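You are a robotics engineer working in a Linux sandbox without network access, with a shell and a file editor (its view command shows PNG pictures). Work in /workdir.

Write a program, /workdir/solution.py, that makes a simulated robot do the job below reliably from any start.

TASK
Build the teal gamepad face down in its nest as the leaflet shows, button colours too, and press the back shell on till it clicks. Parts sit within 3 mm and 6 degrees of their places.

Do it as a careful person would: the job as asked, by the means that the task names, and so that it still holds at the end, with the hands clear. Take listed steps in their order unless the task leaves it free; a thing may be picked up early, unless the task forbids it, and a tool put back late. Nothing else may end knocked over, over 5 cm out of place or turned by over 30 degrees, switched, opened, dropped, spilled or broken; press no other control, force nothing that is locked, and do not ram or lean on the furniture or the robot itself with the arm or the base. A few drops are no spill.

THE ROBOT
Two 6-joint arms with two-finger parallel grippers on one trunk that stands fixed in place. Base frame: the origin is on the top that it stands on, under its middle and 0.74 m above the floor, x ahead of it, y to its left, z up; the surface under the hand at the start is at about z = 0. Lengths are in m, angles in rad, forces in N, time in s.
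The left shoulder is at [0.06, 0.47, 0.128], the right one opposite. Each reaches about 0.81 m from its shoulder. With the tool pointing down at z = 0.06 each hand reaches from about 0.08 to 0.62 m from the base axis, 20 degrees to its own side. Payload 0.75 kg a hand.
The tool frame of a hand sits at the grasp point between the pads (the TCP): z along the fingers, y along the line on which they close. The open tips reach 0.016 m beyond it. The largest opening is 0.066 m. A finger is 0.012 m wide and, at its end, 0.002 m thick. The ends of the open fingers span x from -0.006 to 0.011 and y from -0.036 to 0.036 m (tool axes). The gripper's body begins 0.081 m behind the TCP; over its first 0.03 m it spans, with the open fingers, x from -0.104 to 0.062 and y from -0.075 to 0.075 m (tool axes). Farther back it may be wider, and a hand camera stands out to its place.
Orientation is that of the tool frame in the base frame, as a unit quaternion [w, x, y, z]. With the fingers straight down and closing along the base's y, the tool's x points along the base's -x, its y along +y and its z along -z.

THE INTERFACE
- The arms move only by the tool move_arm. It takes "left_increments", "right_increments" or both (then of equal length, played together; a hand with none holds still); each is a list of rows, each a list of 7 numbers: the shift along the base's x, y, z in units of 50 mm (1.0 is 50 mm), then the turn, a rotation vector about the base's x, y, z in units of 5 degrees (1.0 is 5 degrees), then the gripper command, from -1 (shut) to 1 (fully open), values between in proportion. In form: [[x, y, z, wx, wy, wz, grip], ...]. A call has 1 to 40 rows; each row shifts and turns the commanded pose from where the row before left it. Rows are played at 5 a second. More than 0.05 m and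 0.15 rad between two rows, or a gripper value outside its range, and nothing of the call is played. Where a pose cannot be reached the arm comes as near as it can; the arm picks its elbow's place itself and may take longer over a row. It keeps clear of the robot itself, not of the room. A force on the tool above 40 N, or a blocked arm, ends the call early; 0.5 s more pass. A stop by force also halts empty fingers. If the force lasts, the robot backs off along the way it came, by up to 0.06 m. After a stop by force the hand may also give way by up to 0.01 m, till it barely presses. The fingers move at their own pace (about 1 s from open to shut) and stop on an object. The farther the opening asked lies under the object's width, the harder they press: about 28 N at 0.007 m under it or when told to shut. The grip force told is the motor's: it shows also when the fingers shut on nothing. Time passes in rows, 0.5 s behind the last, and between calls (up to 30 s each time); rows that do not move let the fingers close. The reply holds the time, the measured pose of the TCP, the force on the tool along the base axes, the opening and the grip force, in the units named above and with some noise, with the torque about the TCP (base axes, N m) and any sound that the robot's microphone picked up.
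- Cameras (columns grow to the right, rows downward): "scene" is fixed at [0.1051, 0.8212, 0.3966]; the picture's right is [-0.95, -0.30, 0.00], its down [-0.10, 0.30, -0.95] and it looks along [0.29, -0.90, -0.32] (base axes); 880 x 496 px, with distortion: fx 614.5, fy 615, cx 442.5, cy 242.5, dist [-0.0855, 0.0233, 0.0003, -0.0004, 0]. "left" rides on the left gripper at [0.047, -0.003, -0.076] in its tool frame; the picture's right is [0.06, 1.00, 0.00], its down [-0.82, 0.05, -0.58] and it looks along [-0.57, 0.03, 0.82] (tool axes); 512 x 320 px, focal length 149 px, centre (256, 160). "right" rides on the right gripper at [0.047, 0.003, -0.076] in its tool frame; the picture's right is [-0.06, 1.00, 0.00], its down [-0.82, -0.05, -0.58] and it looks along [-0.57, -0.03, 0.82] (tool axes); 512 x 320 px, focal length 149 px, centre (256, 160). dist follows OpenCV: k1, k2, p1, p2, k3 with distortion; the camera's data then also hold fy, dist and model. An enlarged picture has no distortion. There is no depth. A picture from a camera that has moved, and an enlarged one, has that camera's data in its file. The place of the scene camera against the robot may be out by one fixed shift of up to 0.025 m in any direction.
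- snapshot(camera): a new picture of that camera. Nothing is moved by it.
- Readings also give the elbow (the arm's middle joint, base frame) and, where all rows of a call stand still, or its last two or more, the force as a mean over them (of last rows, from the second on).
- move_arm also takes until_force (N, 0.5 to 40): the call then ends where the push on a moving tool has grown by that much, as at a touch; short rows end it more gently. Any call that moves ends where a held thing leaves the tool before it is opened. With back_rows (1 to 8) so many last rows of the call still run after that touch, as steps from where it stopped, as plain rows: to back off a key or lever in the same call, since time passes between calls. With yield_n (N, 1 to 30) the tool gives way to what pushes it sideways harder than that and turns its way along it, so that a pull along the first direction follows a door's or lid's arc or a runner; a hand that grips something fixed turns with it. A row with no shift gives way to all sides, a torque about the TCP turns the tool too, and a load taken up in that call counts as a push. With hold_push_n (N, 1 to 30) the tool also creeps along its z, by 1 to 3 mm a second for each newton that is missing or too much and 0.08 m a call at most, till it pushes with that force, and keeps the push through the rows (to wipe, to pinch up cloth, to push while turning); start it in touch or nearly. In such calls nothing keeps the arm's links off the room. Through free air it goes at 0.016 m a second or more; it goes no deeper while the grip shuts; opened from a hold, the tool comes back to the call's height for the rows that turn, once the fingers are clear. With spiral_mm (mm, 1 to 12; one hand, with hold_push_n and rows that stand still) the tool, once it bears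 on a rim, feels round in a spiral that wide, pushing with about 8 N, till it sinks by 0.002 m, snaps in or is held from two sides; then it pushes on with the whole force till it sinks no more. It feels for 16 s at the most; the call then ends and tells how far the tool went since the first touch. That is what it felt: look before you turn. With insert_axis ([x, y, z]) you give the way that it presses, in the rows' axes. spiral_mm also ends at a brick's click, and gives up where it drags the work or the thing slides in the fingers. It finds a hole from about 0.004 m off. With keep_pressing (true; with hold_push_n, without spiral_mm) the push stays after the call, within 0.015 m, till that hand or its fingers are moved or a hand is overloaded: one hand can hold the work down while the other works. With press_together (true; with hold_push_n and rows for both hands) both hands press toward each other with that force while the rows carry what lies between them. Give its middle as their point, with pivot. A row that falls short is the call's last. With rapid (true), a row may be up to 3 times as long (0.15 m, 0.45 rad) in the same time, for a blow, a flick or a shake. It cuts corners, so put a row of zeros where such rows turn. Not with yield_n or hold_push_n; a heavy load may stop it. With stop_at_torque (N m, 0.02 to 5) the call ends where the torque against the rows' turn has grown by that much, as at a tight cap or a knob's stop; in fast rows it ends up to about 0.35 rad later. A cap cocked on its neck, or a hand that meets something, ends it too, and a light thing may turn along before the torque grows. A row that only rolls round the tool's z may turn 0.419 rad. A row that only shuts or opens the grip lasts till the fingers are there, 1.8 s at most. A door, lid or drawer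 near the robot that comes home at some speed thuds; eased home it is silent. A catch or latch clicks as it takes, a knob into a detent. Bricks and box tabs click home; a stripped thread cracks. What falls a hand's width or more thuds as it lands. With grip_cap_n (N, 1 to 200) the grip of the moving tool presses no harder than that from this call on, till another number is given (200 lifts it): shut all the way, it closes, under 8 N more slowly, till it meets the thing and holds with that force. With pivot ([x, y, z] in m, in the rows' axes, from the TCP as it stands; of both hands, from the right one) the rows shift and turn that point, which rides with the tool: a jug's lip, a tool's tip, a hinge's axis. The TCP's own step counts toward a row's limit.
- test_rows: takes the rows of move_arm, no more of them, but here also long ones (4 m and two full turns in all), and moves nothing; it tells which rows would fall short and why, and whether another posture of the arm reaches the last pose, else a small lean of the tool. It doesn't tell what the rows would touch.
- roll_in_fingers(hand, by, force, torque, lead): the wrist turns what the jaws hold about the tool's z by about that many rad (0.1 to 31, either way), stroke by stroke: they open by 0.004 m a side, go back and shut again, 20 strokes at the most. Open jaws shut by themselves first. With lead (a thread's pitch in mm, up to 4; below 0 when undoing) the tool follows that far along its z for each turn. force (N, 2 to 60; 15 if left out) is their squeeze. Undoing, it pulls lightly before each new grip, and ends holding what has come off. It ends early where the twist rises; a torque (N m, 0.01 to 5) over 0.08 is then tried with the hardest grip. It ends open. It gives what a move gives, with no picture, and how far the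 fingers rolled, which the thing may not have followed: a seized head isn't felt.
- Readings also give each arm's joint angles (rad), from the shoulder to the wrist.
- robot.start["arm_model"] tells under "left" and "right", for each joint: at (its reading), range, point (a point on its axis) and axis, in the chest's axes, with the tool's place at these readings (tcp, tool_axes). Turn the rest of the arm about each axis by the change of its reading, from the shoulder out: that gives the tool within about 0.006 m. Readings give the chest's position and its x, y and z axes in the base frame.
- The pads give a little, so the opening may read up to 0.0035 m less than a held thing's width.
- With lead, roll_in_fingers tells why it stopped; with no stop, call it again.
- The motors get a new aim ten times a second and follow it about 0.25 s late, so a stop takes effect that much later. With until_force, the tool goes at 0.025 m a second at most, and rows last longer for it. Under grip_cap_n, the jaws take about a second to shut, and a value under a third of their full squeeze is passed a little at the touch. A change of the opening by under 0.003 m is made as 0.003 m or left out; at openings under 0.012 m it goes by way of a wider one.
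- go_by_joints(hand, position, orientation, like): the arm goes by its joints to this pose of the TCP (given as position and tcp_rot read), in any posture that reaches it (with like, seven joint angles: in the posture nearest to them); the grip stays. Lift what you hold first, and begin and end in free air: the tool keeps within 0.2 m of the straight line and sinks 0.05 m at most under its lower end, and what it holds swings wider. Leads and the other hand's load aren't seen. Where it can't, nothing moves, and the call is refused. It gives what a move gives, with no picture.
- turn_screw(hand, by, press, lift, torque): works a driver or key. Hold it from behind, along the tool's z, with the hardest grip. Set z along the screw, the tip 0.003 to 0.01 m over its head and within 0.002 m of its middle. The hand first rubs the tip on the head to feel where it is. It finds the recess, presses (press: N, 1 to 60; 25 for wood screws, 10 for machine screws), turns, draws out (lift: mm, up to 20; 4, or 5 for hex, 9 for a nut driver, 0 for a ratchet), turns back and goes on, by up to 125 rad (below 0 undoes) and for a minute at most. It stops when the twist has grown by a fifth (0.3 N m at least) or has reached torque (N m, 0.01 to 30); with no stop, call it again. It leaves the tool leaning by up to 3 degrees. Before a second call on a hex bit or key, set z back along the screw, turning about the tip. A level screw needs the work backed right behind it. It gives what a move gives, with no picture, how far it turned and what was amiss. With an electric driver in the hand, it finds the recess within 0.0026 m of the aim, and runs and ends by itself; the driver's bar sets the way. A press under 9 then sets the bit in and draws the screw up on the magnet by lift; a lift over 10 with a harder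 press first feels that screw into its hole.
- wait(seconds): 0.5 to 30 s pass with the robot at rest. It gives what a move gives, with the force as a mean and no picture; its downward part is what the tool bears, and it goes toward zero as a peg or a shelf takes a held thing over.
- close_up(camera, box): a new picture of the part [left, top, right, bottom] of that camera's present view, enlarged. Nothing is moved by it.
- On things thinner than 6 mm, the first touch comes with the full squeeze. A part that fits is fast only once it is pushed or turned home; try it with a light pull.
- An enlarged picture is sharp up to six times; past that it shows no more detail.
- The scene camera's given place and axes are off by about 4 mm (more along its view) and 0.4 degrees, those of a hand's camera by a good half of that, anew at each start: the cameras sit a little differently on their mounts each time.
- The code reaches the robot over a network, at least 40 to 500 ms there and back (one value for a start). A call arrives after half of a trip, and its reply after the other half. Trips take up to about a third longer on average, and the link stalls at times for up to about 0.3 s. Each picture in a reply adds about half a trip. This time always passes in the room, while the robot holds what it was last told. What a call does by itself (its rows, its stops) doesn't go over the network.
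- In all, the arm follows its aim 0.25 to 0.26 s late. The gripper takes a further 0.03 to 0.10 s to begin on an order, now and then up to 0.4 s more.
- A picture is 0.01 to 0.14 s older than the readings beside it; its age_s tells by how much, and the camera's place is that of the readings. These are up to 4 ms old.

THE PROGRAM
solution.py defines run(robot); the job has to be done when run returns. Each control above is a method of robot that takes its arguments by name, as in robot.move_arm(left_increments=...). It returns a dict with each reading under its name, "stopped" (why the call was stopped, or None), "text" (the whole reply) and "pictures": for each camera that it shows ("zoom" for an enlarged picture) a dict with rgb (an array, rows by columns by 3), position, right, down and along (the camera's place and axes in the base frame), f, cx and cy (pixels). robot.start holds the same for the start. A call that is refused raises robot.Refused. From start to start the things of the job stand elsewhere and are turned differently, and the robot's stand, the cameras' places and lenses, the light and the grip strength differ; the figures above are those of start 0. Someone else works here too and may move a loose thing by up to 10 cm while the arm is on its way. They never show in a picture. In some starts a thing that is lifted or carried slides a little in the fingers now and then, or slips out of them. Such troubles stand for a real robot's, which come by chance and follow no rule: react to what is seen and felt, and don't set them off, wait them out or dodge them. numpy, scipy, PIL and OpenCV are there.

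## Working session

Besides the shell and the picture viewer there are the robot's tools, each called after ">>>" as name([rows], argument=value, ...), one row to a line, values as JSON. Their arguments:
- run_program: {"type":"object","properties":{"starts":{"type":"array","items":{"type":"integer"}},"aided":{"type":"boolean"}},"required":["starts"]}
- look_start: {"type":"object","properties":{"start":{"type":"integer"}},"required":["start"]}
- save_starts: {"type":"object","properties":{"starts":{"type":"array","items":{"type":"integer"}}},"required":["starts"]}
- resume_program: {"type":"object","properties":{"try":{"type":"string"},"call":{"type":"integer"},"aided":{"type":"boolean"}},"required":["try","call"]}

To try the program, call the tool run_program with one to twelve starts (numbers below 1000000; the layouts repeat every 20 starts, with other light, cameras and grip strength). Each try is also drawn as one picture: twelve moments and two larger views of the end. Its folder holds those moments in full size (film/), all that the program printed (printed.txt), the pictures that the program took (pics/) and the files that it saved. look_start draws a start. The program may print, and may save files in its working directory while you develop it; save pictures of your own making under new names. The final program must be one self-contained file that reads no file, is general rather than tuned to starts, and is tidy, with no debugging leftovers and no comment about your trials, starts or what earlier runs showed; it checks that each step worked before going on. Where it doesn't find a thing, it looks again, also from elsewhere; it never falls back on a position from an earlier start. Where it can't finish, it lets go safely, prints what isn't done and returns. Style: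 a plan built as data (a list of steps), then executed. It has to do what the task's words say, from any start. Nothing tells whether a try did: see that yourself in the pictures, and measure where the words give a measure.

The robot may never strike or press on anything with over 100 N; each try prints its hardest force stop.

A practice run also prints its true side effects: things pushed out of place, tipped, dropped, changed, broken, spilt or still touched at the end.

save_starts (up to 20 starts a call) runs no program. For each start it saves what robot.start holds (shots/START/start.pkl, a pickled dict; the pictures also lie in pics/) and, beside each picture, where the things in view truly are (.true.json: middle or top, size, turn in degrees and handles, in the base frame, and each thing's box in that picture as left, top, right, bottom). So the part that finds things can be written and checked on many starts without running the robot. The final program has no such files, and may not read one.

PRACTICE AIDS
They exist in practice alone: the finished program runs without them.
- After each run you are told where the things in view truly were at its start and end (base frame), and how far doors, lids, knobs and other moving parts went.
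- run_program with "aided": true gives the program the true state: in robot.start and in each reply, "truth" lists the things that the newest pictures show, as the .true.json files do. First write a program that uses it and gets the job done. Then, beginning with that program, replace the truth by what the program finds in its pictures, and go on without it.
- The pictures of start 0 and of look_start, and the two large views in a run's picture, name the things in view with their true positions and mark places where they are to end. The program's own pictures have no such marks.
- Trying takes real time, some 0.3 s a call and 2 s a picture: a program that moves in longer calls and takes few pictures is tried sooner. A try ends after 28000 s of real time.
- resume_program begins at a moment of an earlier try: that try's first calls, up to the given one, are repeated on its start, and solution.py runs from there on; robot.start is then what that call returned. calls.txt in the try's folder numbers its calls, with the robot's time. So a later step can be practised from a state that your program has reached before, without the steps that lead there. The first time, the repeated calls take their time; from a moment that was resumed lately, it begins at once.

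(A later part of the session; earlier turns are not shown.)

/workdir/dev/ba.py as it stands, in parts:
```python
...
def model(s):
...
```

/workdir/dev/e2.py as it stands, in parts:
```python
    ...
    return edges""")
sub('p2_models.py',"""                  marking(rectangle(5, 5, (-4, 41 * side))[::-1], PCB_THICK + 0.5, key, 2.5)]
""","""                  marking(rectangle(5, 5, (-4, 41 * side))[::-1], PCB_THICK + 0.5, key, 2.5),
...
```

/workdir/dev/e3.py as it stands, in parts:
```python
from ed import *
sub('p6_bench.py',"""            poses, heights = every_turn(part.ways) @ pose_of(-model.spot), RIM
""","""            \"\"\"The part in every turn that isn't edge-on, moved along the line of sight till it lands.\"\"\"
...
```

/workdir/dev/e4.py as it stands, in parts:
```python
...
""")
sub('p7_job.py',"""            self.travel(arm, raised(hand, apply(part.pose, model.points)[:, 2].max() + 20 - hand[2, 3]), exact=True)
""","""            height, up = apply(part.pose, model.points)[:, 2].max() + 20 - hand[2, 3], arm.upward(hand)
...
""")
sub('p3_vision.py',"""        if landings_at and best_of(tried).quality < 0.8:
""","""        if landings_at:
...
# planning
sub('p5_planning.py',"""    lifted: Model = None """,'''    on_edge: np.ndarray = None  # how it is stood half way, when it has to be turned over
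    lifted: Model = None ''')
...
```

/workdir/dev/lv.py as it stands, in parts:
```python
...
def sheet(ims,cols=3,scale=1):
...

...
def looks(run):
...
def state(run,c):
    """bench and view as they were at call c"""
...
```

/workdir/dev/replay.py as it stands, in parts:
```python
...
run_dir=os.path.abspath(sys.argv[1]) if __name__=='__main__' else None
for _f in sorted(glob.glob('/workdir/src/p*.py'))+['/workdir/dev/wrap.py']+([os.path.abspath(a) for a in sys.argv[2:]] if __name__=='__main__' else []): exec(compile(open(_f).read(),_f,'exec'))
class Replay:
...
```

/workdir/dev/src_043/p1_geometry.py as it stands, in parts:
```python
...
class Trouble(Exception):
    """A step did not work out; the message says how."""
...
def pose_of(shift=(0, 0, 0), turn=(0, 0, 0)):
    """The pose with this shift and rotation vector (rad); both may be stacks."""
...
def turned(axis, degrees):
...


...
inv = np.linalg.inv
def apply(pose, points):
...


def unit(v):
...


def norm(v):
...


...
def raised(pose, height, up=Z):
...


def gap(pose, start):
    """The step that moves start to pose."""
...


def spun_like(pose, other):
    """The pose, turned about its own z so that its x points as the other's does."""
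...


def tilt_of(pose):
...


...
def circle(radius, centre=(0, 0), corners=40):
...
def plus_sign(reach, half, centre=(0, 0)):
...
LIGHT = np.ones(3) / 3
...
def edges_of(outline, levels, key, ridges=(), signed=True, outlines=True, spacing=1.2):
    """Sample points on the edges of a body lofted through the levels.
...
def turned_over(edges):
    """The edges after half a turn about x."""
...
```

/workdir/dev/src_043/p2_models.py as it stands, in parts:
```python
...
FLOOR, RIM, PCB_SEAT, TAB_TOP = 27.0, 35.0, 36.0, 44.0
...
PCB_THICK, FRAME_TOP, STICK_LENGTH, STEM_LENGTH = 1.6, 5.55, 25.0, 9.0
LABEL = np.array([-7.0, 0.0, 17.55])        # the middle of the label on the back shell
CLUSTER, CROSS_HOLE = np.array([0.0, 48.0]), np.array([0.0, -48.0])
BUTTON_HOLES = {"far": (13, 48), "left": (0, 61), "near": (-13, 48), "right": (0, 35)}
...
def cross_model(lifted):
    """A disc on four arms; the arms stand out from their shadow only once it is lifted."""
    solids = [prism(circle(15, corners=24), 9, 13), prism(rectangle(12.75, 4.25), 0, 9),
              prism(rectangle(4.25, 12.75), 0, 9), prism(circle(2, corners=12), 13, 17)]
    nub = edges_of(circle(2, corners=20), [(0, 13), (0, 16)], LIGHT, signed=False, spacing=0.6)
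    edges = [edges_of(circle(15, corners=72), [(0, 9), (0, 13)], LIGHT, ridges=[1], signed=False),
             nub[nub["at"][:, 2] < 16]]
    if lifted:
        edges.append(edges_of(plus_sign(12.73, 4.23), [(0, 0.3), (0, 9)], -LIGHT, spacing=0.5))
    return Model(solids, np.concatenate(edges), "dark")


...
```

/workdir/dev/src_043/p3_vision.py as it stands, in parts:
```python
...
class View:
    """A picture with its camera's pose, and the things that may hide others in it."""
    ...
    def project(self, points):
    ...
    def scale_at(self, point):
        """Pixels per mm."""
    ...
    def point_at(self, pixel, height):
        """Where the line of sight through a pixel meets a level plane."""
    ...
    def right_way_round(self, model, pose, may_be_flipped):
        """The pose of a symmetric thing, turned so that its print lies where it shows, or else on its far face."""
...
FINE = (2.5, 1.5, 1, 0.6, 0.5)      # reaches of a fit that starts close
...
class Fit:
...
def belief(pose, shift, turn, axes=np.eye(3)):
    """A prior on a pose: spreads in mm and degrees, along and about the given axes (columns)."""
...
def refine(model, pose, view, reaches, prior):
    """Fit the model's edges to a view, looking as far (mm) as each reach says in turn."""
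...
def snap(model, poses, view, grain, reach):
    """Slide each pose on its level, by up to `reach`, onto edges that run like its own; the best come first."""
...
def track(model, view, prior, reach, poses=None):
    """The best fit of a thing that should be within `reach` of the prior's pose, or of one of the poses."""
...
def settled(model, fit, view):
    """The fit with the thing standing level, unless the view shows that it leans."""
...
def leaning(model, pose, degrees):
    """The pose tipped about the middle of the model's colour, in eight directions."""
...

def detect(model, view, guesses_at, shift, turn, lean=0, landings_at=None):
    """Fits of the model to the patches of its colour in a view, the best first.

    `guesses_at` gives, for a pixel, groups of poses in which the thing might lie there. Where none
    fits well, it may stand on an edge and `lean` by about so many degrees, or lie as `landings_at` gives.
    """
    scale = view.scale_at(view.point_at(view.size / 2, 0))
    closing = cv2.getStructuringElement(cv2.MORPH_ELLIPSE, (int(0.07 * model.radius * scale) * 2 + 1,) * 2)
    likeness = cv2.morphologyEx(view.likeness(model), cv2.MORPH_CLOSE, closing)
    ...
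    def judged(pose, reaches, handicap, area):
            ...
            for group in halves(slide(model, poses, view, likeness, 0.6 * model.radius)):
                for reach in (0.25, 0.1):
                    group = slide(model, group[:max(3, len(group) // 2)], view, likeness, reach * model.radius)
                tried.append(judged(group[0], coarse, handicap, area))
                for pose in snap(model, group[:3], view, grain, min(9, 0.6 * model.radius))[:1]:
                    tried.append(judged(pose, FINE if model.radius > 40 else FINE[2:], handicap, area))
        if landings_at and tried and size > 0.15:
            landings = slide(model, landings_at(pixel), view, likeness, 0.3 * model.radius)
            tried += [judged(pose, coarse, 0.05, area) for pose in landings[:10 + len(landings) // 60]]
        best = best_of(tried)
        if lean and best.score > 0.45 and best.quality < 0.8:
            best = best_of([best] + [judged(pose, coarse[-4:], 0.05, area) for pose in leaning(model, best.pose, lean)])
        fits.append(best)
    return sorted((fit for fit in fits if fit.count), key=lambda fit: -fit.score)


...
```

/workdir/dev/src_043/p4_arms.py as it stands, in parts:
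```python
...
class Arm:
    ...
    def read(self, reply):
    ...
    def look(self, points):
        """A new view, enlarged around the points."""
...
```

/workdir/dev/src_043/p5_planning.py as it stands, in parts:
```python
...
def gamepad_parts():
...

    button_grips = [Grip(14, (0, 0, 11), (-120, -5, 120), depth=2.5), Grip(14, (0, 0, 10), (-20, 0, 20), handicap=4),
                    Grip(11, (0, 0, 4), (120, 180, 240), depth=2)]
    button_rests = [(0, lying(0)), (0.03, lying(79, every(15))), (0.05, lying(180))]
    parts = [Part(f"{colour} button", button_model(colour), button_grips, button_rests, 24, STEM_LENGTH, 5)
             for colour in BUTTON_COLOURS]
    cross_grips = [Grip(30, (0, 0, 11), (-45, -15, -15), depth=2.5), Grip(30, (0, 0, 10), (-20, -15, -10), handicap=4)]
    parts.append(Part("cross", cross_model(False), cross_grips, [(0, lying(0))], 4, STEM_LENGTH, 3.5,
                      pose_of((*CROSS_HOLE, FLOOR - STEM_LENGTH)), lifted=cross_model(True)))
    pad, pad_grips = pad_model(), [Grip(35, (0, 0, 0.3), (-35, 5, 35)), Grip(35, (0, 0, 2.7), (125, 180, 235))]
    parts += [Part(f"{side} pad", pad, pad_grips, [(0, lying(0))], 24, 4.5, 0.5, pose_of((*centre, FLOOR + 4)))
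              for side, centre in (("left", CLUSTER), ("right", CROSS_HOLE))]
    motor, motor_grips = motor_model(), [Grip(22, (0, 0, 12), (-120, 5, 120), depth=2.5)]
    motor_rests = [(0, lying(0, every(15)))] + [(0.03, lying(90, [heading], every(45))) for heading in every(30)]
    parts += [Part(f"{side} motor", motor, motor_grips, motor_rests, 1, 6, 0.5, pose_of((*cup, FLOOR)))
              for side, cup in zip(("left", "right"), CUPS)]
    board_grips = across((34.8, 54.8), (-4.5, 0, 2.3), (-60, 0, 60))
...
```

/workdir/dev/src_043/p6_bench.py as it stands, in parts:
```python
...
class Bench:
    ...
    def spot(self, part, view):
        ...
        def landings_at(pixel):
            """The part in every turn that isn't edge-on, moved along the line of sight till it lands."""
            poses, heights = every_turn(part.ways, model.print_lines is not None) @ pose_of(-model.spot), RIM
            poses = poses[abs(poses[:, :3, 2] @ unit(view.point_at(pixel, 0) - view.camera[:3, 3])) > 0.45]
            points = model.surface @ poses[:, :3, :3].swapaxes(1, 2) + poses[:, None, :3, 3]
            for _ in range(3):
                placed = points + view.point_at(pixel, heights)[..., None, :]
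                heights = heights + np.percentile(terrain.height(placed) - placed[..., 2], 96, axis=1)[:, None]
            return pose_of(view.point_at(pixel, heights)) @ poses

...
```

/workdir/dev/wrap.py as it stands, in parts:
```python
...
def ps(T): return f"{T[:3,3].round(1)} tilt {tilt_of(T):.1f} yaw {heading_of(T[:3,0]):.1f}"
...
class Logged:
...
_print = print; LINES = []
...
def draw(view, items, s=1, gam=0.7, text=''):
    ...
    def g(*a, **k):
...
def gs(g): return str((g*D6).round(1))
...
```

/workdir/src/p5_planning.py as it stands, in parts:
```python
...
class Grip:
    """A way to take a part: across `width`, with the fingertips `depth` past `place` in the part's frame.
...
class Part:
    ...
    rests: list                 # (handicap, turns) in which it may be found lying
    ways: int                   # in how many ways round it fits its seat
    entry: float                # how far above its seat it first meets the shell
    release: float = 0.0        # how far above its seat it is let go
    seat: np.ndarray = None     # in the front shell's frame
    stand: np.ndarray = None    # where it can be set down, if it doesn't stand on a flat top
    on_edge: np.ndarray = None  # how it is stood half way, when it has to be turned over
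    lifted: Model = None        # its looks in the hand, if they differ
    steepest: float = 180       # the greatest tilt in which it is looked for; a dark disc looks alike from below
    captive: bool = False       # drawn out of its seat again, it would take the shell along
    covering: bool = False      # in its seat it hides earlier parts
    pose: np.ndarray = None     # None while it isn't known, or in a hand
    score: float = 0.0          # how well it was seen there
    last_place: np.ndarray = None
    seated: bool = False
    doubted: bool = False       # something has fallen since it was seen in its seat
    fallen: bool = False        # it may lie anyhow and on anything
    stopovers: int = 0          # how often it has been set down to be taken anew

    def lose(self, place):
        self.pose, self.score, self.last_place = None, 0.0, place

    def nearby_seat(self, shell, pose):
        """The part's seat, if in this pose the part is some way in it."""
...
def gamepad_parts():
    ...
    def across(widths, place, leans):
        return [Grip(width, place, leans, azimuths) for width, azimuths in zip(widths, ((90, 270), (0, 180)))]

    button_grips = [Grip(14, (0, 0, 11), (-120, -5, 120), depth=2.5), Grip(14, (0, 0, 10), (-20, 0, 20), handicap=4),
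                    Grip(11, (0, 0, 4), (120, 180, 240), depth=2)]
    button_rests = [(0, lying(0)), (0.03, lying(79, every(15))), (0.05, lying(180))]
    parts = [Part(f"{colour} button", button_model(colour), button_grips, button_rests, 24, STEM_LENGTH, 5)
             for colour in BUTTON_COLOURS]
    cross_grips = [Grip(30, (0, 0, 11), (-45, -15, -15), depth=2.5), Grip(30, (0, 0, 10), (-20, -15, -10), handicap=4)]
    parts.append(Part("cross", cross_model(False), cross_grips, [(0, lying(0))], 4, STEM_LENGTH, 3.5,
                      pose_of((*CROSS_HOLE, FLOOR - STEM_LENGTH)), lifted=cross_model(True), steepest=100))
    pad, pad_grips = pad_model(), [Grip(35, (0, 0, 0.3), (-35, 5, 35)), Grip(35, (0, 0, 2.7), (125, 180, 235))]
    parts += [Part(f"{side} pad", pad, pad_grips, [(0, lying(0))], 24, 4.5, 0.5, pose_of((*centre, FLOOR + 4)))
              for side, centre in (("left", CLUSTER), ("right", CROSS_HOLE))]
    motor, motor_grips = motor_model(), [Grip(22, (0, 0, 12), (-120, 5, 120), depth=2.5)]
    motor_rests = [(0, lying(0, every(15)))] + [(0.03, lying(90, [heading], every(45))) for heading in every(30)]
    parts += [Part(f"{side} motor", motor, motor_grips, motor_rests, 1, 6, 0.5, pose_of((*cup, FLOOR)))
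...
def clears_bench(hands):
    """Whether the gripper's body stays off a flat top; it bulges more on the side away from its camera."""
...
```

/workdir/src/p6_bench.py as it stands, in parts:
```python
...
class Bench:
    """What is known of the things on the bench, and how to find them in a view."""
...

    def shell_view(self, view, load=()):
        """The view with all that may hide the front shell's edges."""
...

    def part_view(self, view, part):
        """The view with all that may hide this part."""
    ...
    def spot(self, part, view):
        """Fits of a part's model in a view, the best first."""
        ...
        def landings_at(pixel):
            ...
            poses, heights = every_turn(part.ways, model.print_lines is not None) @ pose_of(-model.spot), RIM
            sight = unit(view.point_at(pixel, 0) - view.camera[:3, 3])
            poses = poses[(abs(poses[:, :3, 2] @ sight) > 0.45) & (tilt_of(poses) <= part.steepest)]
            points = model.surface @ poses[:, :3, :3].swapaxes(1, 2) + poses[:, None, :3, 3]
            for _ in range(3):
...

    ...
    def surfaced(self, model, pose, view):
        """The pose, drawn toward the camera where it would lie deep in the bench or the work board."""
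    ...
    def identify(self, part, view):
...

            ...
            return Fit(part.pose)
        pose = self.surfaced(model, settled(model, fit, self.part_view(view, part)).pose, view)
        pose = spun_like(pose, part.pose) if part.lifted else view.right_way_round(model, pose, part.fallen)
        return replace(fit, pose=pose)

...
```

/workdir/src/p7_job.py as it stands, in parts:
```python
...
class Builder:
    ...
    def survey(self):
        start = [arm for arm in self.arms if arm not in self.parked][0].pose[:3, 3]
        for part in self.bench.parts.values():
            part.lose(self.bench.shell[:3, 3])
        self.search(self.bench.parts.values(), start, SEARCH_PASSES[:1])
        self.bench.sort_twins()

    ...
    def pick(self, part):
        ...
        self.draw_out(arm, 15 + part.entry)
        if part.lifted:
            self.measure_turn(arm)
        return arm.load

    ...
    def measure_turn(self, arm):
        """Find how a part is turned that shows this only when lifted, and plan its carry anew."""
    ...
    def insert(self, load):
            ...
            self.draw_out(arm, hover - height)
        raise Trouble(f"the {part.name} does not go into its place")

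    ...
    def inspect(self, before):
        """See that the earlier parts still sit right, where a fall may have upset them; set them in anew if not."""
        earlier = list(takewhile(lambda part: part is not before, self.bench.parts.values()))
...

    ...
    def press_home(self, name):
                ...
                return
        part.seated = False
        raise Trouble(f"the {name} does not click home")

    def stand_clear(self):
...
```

View /workdir/v/a.png

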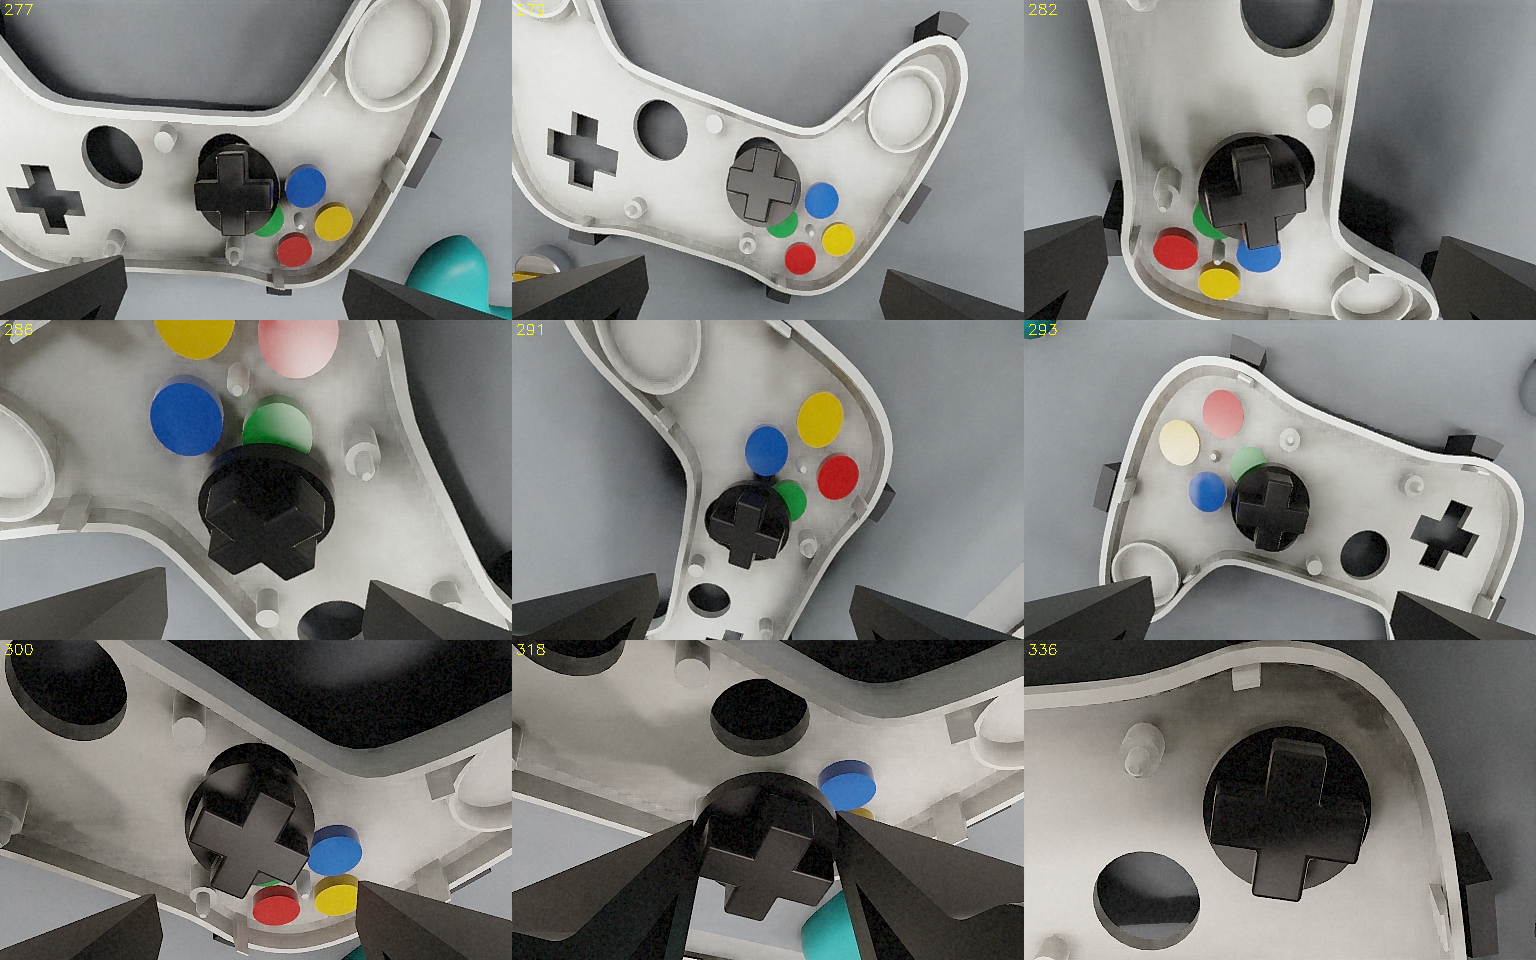

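```bash
cd /workdir/dev; cat > e_tmp.py <<'E'
def rep(f,a,b):
    p='/workdir/src/'+f; s=open(p).read(); assert s.count(a)==1,(f,a,s.count(a)); open(p,'w').write(s.replace(a,b))
rep('p5_planning.py',"""    steepest: float = 180       # the greatest tilt in which it is looked for; a dark disc looks alike from below
""","")
rep('p5_planning.py',"lifted=cross_model(True), steepest=100))","lifted=cross_model(True)))")
rep('p6_bench.py',"""            sight = unit(view.point_at(pixel, 0) - view.camera[:3, 3])
            poses = poses[(abs(poses[:, :3, 2] @ sight) > 0.45) & (tilt_of(poses) <= part.steepest)]
""","""            poses = poses[abs(poses[:, :3, 2] @ unit(view.point_at(pixel, 0) - view.camera[:3, 3])) > 0.45]
""")
rep('p2_models.py',"""    edges = [edges_of(circle(15, corners=72), [(0, 9), (0, 13)], LIGHT, ridges=[1], signed=False),
             nub[nub["at"][:, 2] < 16]]
""","""    ends = edges_of(plus_sign(12.5, 4), [(0, 0)], LIGHT, ridges=[0], signed=False, outlines=False)
    edges = [edges_of(circle(15, corners=72), [(0, 9), (0, 13)], LIGHT, ridges=[1], signed=False),
             nub[nub["at"][:, 2] < 16], turned_over(ends)]
""")
E
python3 e_tmp.py; cat > c8.py <<'E'
from lv import *
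from lv import _print
import replay, json; replay.refine=refine=replay._refine
def view_of(run,n):
    j=json.load(open(f'/workdir/runs/{run}/pics/{n:03d}_zoom.json')); j['rgb']=cv2.imread(f'/workdir/runs/{run}/pics/{n:03d}_zoom.png')[...,::-1]
    cam=np.eye(4); cam[:3,:3]=np.array([j['right'],j['down'],j['along']]).T; cam[:3,3]=np.array(j['position'])*1000
    return j,cam
B=Bench(); B.shell=pose_of((350,50,0)); out=[]
for c,h in (('red','far'),('yellow','left'),('blue','near'),('green','right')):
    p=B.parts[c+' button']; p.seat=pose_of((*BUTTON_HOLES[h],FLOOR-STEM_LENGTH)); p.seated=True; p.pose=B.shell@p.seat
ims=[]
for n in (272,274,277,279,282,286,289,291,293,296,300,335,336,378):
    j,cam=view_of('045_start30100',n); v=View(j,cam,np.ones(3),[]); sv=B.shell_view(v); best=None
    for dz in (-12,-6,0,6,12):
        P=raised(B.shell,dz); f=track(B.shell_model,sv,belief(P,12,5),22)
        f2=refine(B.shell_model,f.pose,sv,(4,*FINE),belief(f.pose,12,5)); f=max(f,f2,key=lambda f:f.quality)
        if best is None or f.quality>best.quality: best=f
    cam2=B.shell@inv(best.pose)@cam; _print(n,round(best.quality,2),best.count,gs(gap(best.pose,B.shell)))
    out.append((n,j,cam2))
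pickle.dump(out,open('/tmp/flip0.pkl','wb'))
E
python3 c8.py
```

```text
272 0.79 318 [-7.  -7.1 -6.6 -2.5  2.9  0.1]
274 0.8 322 [-7.4 -7.6 -6.1 -2.5  2.9  0. ]
277 0.75 194 [-2.1 -3.3 -4.6 -2.8  3.1  1. ]
279 0.78 276 [-3.3 -7.  -1.7 -3.   2.5  0.7]
282 0.67 162 [-7.6 -0.3 -6.1 -2.6  3.3  0.3]
286 0.46 141 [-3.3 -8.7  0.8 -2.6  2.1  1. ]
289 0.81 313 [-8.4 -5.1 -6.5 -2.4  2.7 -0. ]
291 0.72 192 [-1.8 -7.7 -2.3 -3.   2.3  1.3]
293 0.75 293 [-9.6 -5.8 -5.7 -2.7  2.7  0.8]
296 0.76 252 [-8.1 -3.7 -3.7 -3.1  2.9  1.1]
300 0.5 164 [ 8.6 -7.2 -3.8 -3.4  0.4 -1.7]
335 0.57 342 [  2.8 -11.3  -7.9  -2.3   1.6  -1. ]
336 0.64 119 [  2.1 -11.6  -8.1  -2.7   3.9  -1.6]
378 0.57 215 [-2.5 -2.5 -5.9 -2.   2.7  1.1]
```

```bash
cd /workdir/dev; cat > e_tmp.py <<'E'
def rep(f,a,b):
    p='/workdir/src/'+f; s=open(p).read(); assert s.count(a)==1,(f,a,s.count(a)); open(p,'w').write(s.replace(a,b))
rep('p3_vision.py',"""            tried += [judged(pose, coarse, 0.05, area) for pose in landings[:10 + len(landings) // 60]]
""","""            tried += [judged(pose, coarse, 0.05, area) for pose in landings[:10 + len(landings) // 60]]
            if model.colour == "dark":
                tried += [judged(pose, FINE[1:], 0.05, area) for pose in snap(model, landings[::2], view, grain, 4)[:10]]
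""")
rep('p6_bench.py',"""        pose = spun_like(pose, part.pose) if part.lifted else view.right_way_round(model, pose, part.fallen)
""","""        if part.lifted and tilt_of(pose) < 45:
            pose = spun_like(pose, part.pose)
        pose = view.right_way_round(model, pose, part.fallen)
""")
E
python3 e_tmp.py; cat > c9.py <<'E'
from lv import *
from lv import _print
import replay, json; replay.refine=refine=replay._refine
B=Bench(); B.shell=pose_of((350,50,0)); ims=[]
for c,h in (('red','far'),('yellow','left'),('blue','near'),('green','right')):
    p=B.parts[c+' button']; p.seat=pose_of((*BUTTON_HOLES[h],FLOOR-STEM_LENGTH)); p.seated=True; p.pose=B.shell@p.seat
p=B.parts['cross']; p.fallen=True
for n,j,cam in pickle.load(open('/tmp/flip0.pkl','rb')):
    v=View(j,cam,np.ones(3),[]); t=time.time()
    fits=[f for f in B.spot(p,v) if norm(apply(f.pose,p.model.middle)[:2]-((345,75) if n<330 else (350,2)))<22]
    if not fits: _print(n,'none'); continue
    f=fits[0]; _print(n,ps(f.pose),apply(f.pose,11*Z).round(1),f"s{f.score:.2f} q{f.quality:.2f} n{f.count} {time.time()-t:.1f}s",flush=True)
    im=draw(v,[(p.model,f.pose)],s=2,gam=0.6); c=(v.project(apply(f.pose,p.model.middle))*2).astype(int); r=int(50*v.scale_at(f.pose[:3,3]))
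    im=cv2.resize(cv2.getRectSubPix(im,(2*r,2*r),tuple(map(float,c))),(260,260),interpolation=cv2.INTER_AREA); cv2.putText(im,f'{n} t{tilt_of(f.pose):.0f} s{f.score:.2f}',(3,14),0,0.5,(0,255,255),1); ims.append(im)
sheet(ims,7)
E
python3 c9.py
```

```text
272 [338.9  73.7  26.2] tilt 7.2 yaw 12.0 [337.6  73.2  37.1] s0.80 q0.81 n103 35.4s
274 [343.2  72.5  29.9] tilt 34.6 yaw -102.4 [337.   73.   38.9] s0.78 q0.84 n98 45.1s
277 none
279 [338.1  72.3  41.1] tilt 166.5 yaw -174.3 [340.   74.   30.4] s0.80 q0.85 n161 32.0s
282 [338.1  71.4  42.2] tilt 165.7 yaw -173.6 [339.9  73.4  31.5] s0.63 q0.68 n146 12.7s
286 [337.4  71.9  40.5] tilt 165.4 yaw -173.7 [339.6  73.6  29.9] s0.73 q0.80 n140 13.5s
289 [337.7  71.9  41.8] tilt 164.0 yaw -171.6 [340.   73.9  31.2] s0.78 q0.83 n147 40.2s
291 [337.6  72.2  41. ] tilt 164.5 yaw -174.7 [340.1  73.7  30.4] s0.71 q0.74 n144 23.8s
293 [342.2  68.8  29.3] tilt 30.1 yaw 174.5 [340.3  73.9  38.9] s0.55 q0.58 n123 35.4s
296 [337.5  71.6  41.4] tilt 160.6 yaw -176.3 [340.2  74.   31. ] s0.74 q0.78 n151 25.4s
300 [337.9  72.3  41.1] tilt 163.0 yaw -174.4 [340.4  74.3  30.6] s0.80 q0.86 n121 17.2s
335 [351.1   1.5  21.9] tilt 1.4 yaw 4.4 [350.8   1.6  32.9] s0.78 q0.82 n118 20.9s
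336 [350.7   1.7  19.2] tilt 3.5 yaw 1.1 [350.    1.7  30.2] s0.83 q0.82 n116 8.8s
378 [349.1   3.1  41. ] tilt 179.4 yaw 167.6 [349.2   3.   30. ] s0.85 q0.90 n107 53.8s
```

View /workdir/v/a.png

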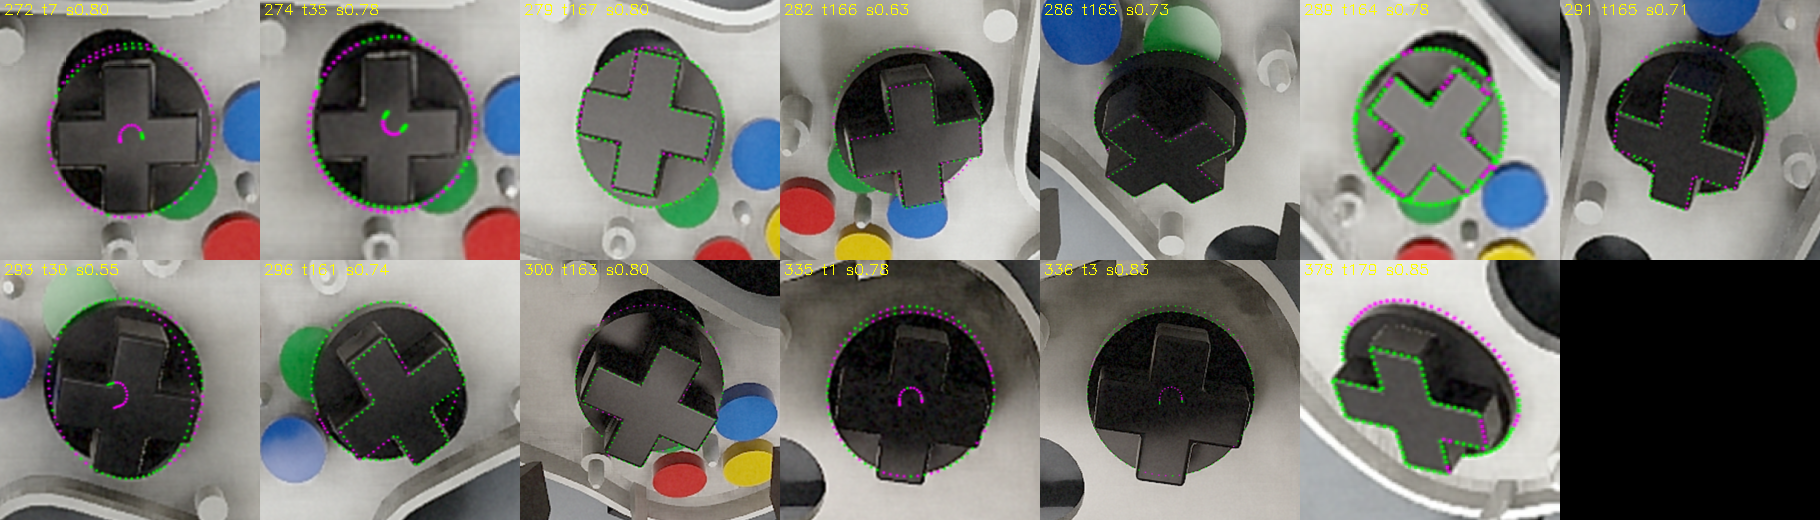

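```bash
cd /workdir/dev; cat > e_tmp.py <<'E'
def rep(f,a,b):
    p='/workdir/src/'+f; s=open(p).read(); assert s.count(a)==1,(f,a,s.count(a)); open(p,'w').write(s.replace(a,b))
rep('p3_vision.py',"""            if model.colour == "dark":
                tried += [judged(pose, FINE[1:], 0.05, area) for pose in snap(model, landings[::2], view, grain, 4)[:10]]
""","")
E
python3 e_tmp.py; cat > c10.py <<'E'
"""collect (view, base fit, flipped?) for the either-side test"""
from lv import *
from lv import _print
import replay, json; replay.refine=refine=replay._refine
out=[]; half=int(os.environ['H'])
if half==0:
    B=Bench(); B.shell=pose_of((350,50,0))
    for c,h in (('red','far'),('yellow','left'),('blue','near'),('green','right')):
        p=B.parts[c+' button']; p.seat=pose_of((*BUTTON_HOLES[h],FLOOR-STEM_LENGTH)); p.seated=True; p.pose=B.shell@p.seat
    p=B.parts['cross']; p.fallen=True
    for n,j,cam in pickle.load(open('/tmp/flip0.pkl','rb')):
        v=View(j,cam,np.ones(3),[]); t=time.time()
        fits=[f for f in B.spot(p,v) if norm(apply(f.pose,p.model.middle)[:2]-((345,75) if n<330 else (350,2)))<30]
        if fits: out.append((f'30100:{n}',True,B.part_view(v,p),fits[0])); _print(n,ps(fits[0].pose),round(fits[0].score,2),round(time.time()-t),flush=True)
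else:
  for d in sorted(glob.glob('/workdir/runs/04[024]*/looks.pkl')+glob.glob('/workdir/runs/034*/looks.pkl')):
    run=d.split('/')[-2]; cur=None
    for l in open(f'/workdir/runs/{run}/dev.txt').read().split('\n'):
        if '=====' in l: cur=l.split('===== ')[1]
        if cur=='cross' and ('located' in l or 'sits_right' in l):
            c=int(l[1:].split()[0])
            if c not in looks(run): continue
            B,v=state(run,c); p=B.parts['cross']; p.fallen=True
            fits=[f for f in B.spot(p,v) if norm(apply(f.pose,p.model.middle)-apply(p.pose,p.model.middle))<30]
            if fits and fits[0].score>0.5: out.append((f'{run[9:]}:{c}',False,B.part_view(v,p),fits[0]))
            if fits and tilt_of(fits[0].pose)>25: _print(run,c,ps(fits[0].pose),round(fits[0].score,2),flush=True)
for o in out: o[2].blurs={}
pickle.dump(out,open(f'/tmp/side{half}.pkl','wb')); _print(len(out))
E
(H=0 timeout 560 python3 c10.py > /tmp/a0.txt 2>&1 & H=1 timeout 560 python3 c10.py > /tmp/a1.txt 2>&1; wait); cat /tmp/a0.txt /tmp/a1.txt
```

```text
272 [338.9  73.7  26.2] tilt 7.2 yaw 12.0 0.8 14
274 [342.9  72.3  29.8] tilt 33.0 yaw -162.3 0.76 17
279 [338.1  72.3  41.1] tilt 166.5 yaw -174.3 0.8 13
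282 [338.1  71.4  42.2] tilt 165.7 yaw -173.6 0.63 6
286 [337.4  71.9  40.5] tilt 165.6 yaw -173.4 0.72 6
289 [337.7  71.9  41.8] tilt 164.0 yaw -171.6 0.78 16
291 [337.6  72.2  41. ] tilt 164.5 yaw -174.7 0.71 11
293 [342.2  68.8  29.3] tilt 30.1 yaw 174.5 0.55 16
296 [337.5  71.6  41.4] tilt 160.6 yaw -176.3 0.74 11
300 [337.9  72.3  41.1] tilt 163.0 yaw -174.4 0.8 8
335 [351.1   1.5  21.9] tilt 1.4 yaw 4.4 0.78 9
336 [350.7   1.7  19.2] tilt 3.5 yaw 1.1 0.83 5
378 [349.1   3.1  41. ] tilt 179.4 yaw 167.6 0.85 23
13
034_start303 212 [236.  144.5   5.2] tilt 25.5 yaw -1.7 0.18
72
```

```bash
cd /workdir/dev; cat > c11.py <<'E'
from lv import *
from lv import _print
import replay; replay.refine=refine=replay._refine
M=cross_model(False); half=int(os.environ['H'])
def flipped(model,fit,view,blur,top):
    disc=pose_of(11*Z); upright=pose_of(apply(fit.pose,11*Z))
    tips=[np.eye(4)]+[turned(axis,lean) for lean in (14,28) for axis in np.c_[circle(1,corners=8),np.zeros(8)]]
    poses=np.concatenate([upright@tip@turned(X,180)@turned(Z,np.arange(0,90,15))@inv(disc) for tip in tips])
    grain=view.grain(max(1.0,blur*view.scale_at(upright[:3,3])))
    fits=[refine(model,p,view,FINE[1:],belief(p,(4,4,6),8)) for p in snap(model,poses,view,grain,4)[:top]]
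    return max(fits,key=lambda f:f.found,default=Fit(fit.pose))
data=pickle.load(open('/tmp/side0.pkl','rb'))+pickle.load(open('/tmp/side1.pkl','rb'))
for name,flip,v,f in data[half::2]:
    t=time.time(); r=[flipped(M,f,v,b,8) for b in (0.35,0.6)]
    _print(name,'FLIP' if flip else 'up',f"t{tilt_of(f.pose):.0f} q{f.quality:.2f} f{f.found:.0f}",*[f"| t{tilt_of(g.pose):.0f} q{g.quality:.2f} f{g.found:.0f} r{g.found/f.found:.2f}" for g in r],f"{time.time()-t:.1f}s",flush=True)
E
(H=0 timeout 560 python3 c11.py > /tmp/a0.txt 2>&1 & H=1 timeout 560 python3 c11.py > /tmp/a1.txt 2>&1; wait); cat /tmp/a0.txt /tmp/a1.txt | grep -v " up " | sort;  cat /tmp/a0.txt /tmp/a1.txt | grep " up " | sort -t'r' -k2 -r | head -16
```

```text
30100:272 FLIP t7 q0.81 f83 | t163 q0.69 f108 r1.30 | t148 q0.73 f107 r1.28 3.1s
30100:274 FLIP t33 q0.81 f80 | t164 q0.73 f118 r1.48 | t164 q0.73 f118 r1.48 2.9s
30100:279 FLIP t167 q0.85 f137 | t166 q0.85 f137 r1.00 | t166 q0.86 f138 r1.01 2.7s
30100:282 FLIP t166 q0.68 f99 | t166 q0.78 f110 r1.11 | t164 q0.76 f107 r1.08 2.0s
30100:286 FLIP t166 q0.78 f110 | t166 q0.79 f111 r1.01 | t166 q0.83 f114 r1.04 1.9s
30100:289 FLIP t164 q0.83 f122 | t167 q0.86 f125 r1.02 | t167 q0.86 f125 r1.02 3.0s
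30100:291 FLIP t165 q0.74 f106 | t161 q0.82 f115 r1.09 | t161 q0.82 f115 r1.09 2.2s
30100:293 FLIP t30 q0.58 f72 | t159 q0.65 f95 r1.32 | t166 q0.60 f90 r1.26 2.6s
30100:296 FLIP t161 q0.78 f118 | t165 q0.83 f126 r1.06 | t165 q0.83 f126 r1.06 2.1s
30100:300 FLIP t163 q0.86 f104 | t163 q0.88 f107 r1.03 | t163 q0.87 f105 r1.01 1.7s
30100:335 FLIP t1 q0.82 f96 | t168 q0.73 f110 r1.15 | t168 q0.75 f112 r1.17 3.0s
30100:336 FLIP t3 q0.82 f95 | t175 q0.80 f122 r1.29 | t175 q0.79 f119 r1.26 1.0s
30100:378 FLIP t179 q0.90 f96 | t178 q0.90 f122 r1.27 | t178 q0.90 f122 r1.27 2.9s
10266:190 up t1 q0.99 f107 | t171 q0.68 f109 r1.02 | t167 q0.67 f105 r0.98 1.1s
311:227 up t1 q1.00 f97 | t163 q0.59 f94 r0.97 | t176 q0.59 f93 r0.96 0.9s
305:215 up t1 q0.75 f90 | t164 q0.55 f85 r0.94 | t163 q0.54 f83 r0.92 0.7s
24894:199 up t0 q0.95 f114 | t178 q0.70 f107 r0.94 | t148 q0.59 f93 r0.82 0.7s
1033:256 up t0 q0.87 f102 | t153 q0.59 f95 r0.93 | t153 q0.59 f95 r0.93 0.7s
1006:215 up t2 q1.00 f102 | t168 q0.59 f93 r0.91 | t168 q0.59 f93 r0.91 1.2s
1049:196 up t2 q0.94 f92 | t176 q0.53 f83 r0.89 | t176 q0.53 f83 r0.89 1.3s
8844:243 up t1 q0.88 f105 | t179 q0.59 f89 r0.85 | t148 q0.48 f75 r0.72 0.8s
10266:217 up t0 q0.78 f95 | t153 q0.50 f79 r0.83 | t153 q0.50 f79 r0.83 1.0s
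1092:250 up t4 q0.81 f80 | t166 q0.42 f65 r0.82 | t166 q0.42 f65 r0.82 0.7s
303:260 up t0 q0.74 f92 | t154 q0.47 f76 r0.82 | t154 q0.47 f76 r0.82 0.7s
308:193 up t1 q0.91 f107 | t167 q0.57 f87 r0.82 | t150 q0.49 f77 r0.72 1.6s
303:201 up t1 q0.75 f93 | t160 q0.49 f75 r0.80 | t163 q0.45 f69 r0.74 0.8s
1092:305 up t0 q0.86 f83 | t180 q0.44 f65 r0.79 | t180 q0.44 f65 r0.79 1.3s
4120:350 up t0 q0.90 f109 | t162 q0.52 f83 r0.77 | t149 q0.52 f83 r0.76 1.0s
1006:245 up t0 q0.94 f117 | t179 q0.60 f89 r0.76 | t179 q0.62 f92 r0.78 1.5s
```

```bash
cd /workdir/dev; cat > e_tmp.py <<'E'
def rep(f,a,b):
    p='/workdir/src/'+f; s=open(p).read(); assert s.count(a)==1,(f,a,s.count(a)); open(p,'w').write(s.replace(a,b))
rep('p2_models.py',"""CLUSTER, CROSS_HOLE = np""","""DISC = np.array([0.0, 0.0, 11.0])           # the middle of the cross's disc
CLUSTER, CROSS_HOLE = np""")
rep('p2_models.py',"""A disc on four arms; the arms stand out from their shadow only once it is lifted.""","""A disc on four arms, whose ends show from below; their sides stand out from the shadow only once it is lifted.""")
rep('p3_vision.py',"""def detect(model, view,""",'''def either_way_up(model, fit, view):
    """The cross's fit, or its fit upside down if that finds clearly more edges: the disc looks alike both ways."""
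    over = pose_of(apply(fit.pose, DISC) + DISC) @ turned(X, 180)
    poses = np.concatenate([pose @ turned(Z, np.arange(0, 90, 15))
                            for pose in (over, *leaning(model, over, 14), *leaning(model, over, 28))])
    grain = view.grain(max(1.0, 0.35 * view.scale_at(over[:3, 3])))
    rivals = [refine(model, pose, view, FINE[1:], belief(pose, (4, 4, 6), 8))
              for pose in snap(model, poses, view, grain, 4)[:8]]
    best = max(rivals, key=lambda rival: rival.found, default=fit)
    return replace(best, score=fit.score) if best.found > 1.08 * fit.found else fit


def detect(model, view,''')
rep('p6_bench.py',"""        pose = self.surfaced(model, settled(model, fit, self.part_view(view, part)).pose, view)
""","""        if part.lifted and part.fallen:
            fit = either_way_up(model, fit, self.part_view(view, part))
        pose = self.surfaced(model, settled(model, fit, self.part_view(view, part)).pose, view)
""")
rep('p6_bench.py',"""        pose = view.right_way_round(model, pose, part.fallen)
        return replace(fit, pose=pose)
""","""        return replace(fit, pose=view.right_way_round(model, pose, part.fallen))
""")
rep('p6_bench.py',"""    def shell_view(self""",'''    def doubt(self):
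        """Mark the parts in their seats for another look."""
        for part in self.parts.values():
            part.doubted = part.seated

    def shell_view(self''')
rep('p5_planning.py',"""    cross_grips = [Grip(30, (0, 0, 11), (-45, -15, -15), depth=2.5), Grip(30, (0, 0, 10), (-20, -15, -10), handicap=4)]
""","""    cross_grips = [Grip(30, DISC, (-45, -15, -15), depth=2.5), Grip(30, (0, 0, 10), (-20, -15, -10), handicap=4),
                   Grip(25.5, (0, 0, 7), (115, 180, 245), (0, 90, 180, 270)),
                   Grip(30, (0, 0, 12.5), (115, 180, 245), handicap=3)]
""")
rep('p5_planning.py',"""# something has fallen since it was seen in its seat""","""# something has fallen or jammed since it was seen in its seat""")
rep('p7_job.py',"""        if part.lifted:
            self.measure_turn(arm)""","""        if part.lifted and clears_bench(hold.grasp):
            self.measure_turn(arm)""")
rep('p7_job.py',"""                    for part in self.bench.parts.values():
                        part.doubted = part.seated
""","""                    self.bench.doubt()
""")
rep('p7_job.py',"""        raise Trouble(f"the {part.name} does not go into its place")""","""        self.bench.doubt()
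        raise Trouble(f"the {part.name} does not go into its place")""")
rep('p7_job.py',"""        part.seated = False
        raise Trouble(f"the {name} does not click home")""","""        part.seated = False
        self.bench.doubt()
        raise Trouble(f"the {name} does not click home")""")
rep('p7_job.py',"""where a fall may have upset them; set them in anew if not.""","""where there is cause for doubt; set them in anew if not.""")
E
python3 e_tmp.py; grep -n "def free_room" -A14 ../src/p5_planning.py; grep -n "def choose_route" -A28 ../src/p5_planning.py; grep -n "def reaches" -A8 ../src/p4_arms.py; grep -n "def clearance" -A22 ../src/p5_planning.py
```

```text
59:def free_room(arm, hands, terrain):
60-    """For each pose, the margin by which the hand and its load stay clear."""
61-    opening = max(arm.grip, arm.opening)
62-    points = [hand_points(round(opening))[0], hand_points(round(arm.opening))[0]]
63-    if arm.load:
64-        points.append(apply(arm.load.held, arm.load.part.model.surface))
65-    return np.minimum(terrain.clearance(hands, opening), terrain.room(hands, np.vstack(points), 12))
66-
67-
68-def choose_route(arm, goal, terrain):
69-    """Poses between which straight ways take the hand up, across and down to the goal.
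70-
71-    Where the trunk is in the way, the crossing is made farther ahead.
72-    """
73-    start, options = arm.pose, []
68:def choose_route(arm, goal, terrain):
69-    """Poses between which straight ways take the hand up, across and down to the goal.
70-
71-    Where the trunk is in the way, the crossing is made farther ahead.
72-    """
73-    start, options = arm.pose, []
74-    for ahead, height in product((0, 70), (0, 55, 65, 80, 100, 130, 165, 200)):
75-        first, last = (raised(end, max(0, height - end[2, 3])) for end in (start, goal))
76-        tops = arm.within_reach(pose_of(np.outer((0, ahead, ahead, 0), X)) @ [first, first, last, last])
77-        crossing = np.concatenate([arm.line(*ends, 6) for ends in zip(tops, tops[1:])])
78-        rooms = free_room(arm, raised(crossing, -SAG), terrain)
79-        options.append((rooms, tops))
80-        if rooms.min() >= 10:
81-            break
82-    rooms, tops = max(options, key=lambda option: option[0].min() + option[0].mean() / 20)
83-    if rooms.min() < min(2, rooms[0], rooms[-1]):
84-        raise Trouble(f"no free way for the {arm.side} hand")
85-    stops = [start]
86-    for stop in (*tops, goal):
87-        if norm(gap(stop, stops[-1]) * [1, 1, 1, 99, 99, 99]) > 1:
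88-            stops.append(stop)
89-    return stops
90-
91-
92-def choose_viewpoint(arm, point, distance, slant, bearing, terrain):
93-    """A pose from which the camera sees the point from this far, and its cost.
94-
95-    The line of sight should be `slant` degrees off the vertical and, if given, run along `bearing`.
96-    """
119:    def reaches(self, poses):
120-        return self.chain.allows(self.chain.inverse(poses) - self.offsets)
121-
122-    def within_reach(self, poses):
123-        """The poses, each shifted as far as the elbow and the waist need."""
124-        poses = np.array(poses)
125-        for _ in range(60):
126-            angles = self.chain.inverse(poses) - self.offsets
127-            far, behind = angles[..., 2:3] < LEAST_ELBOW - 0.04, angles[..., :1] > MOST_WAIST + 0.02
54:    def clearance(self, hands, opening):
55-        fingers, body = hand_points(round(opening))
56-        return np.minimum(self.room(hands, fingers, 1), 2 * self.room(hands, body, 12) - 12)
57-
58-
59-def free_room(arm, hands, terrain):
60-    """For each pose, the margin by which the hand and its load stay clear."""
61-    opening = max(arm.grip, arm.opening)
62-    points = [hand_points(round(opening))[0], hand_points(round(arm.opening))[0]]
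63-    if arm.load:
64-        points.append(apply(arm.load.held, arm.load.part.model.surface))
65-    return np.minimum(terrain.clearance(hands, opening), terrain.room(hands, np.vstack(points), 12))
66-
67-
68-def choose_route(arm, goal, terrain):
69-    """Poses between which straight ways take the hand up, across and down to the goal.
70-
71-    Where the trunk is in the way, the crossing is made farther ahead.
72-    """
73-    start, options = arm.pose, []
74-    for ahead, height in product((0, 70), (0, 55, 65, 80, 100, 130, 165, 200)):
75-        first, last = (raised(end, max(0, height - end[2, 3])) for end in (start, goal))
76-        tops = arm.within_reach(pose_of(np.outer((0, ahead, ahead, 0), X)) @ [first, first, last, last])
```

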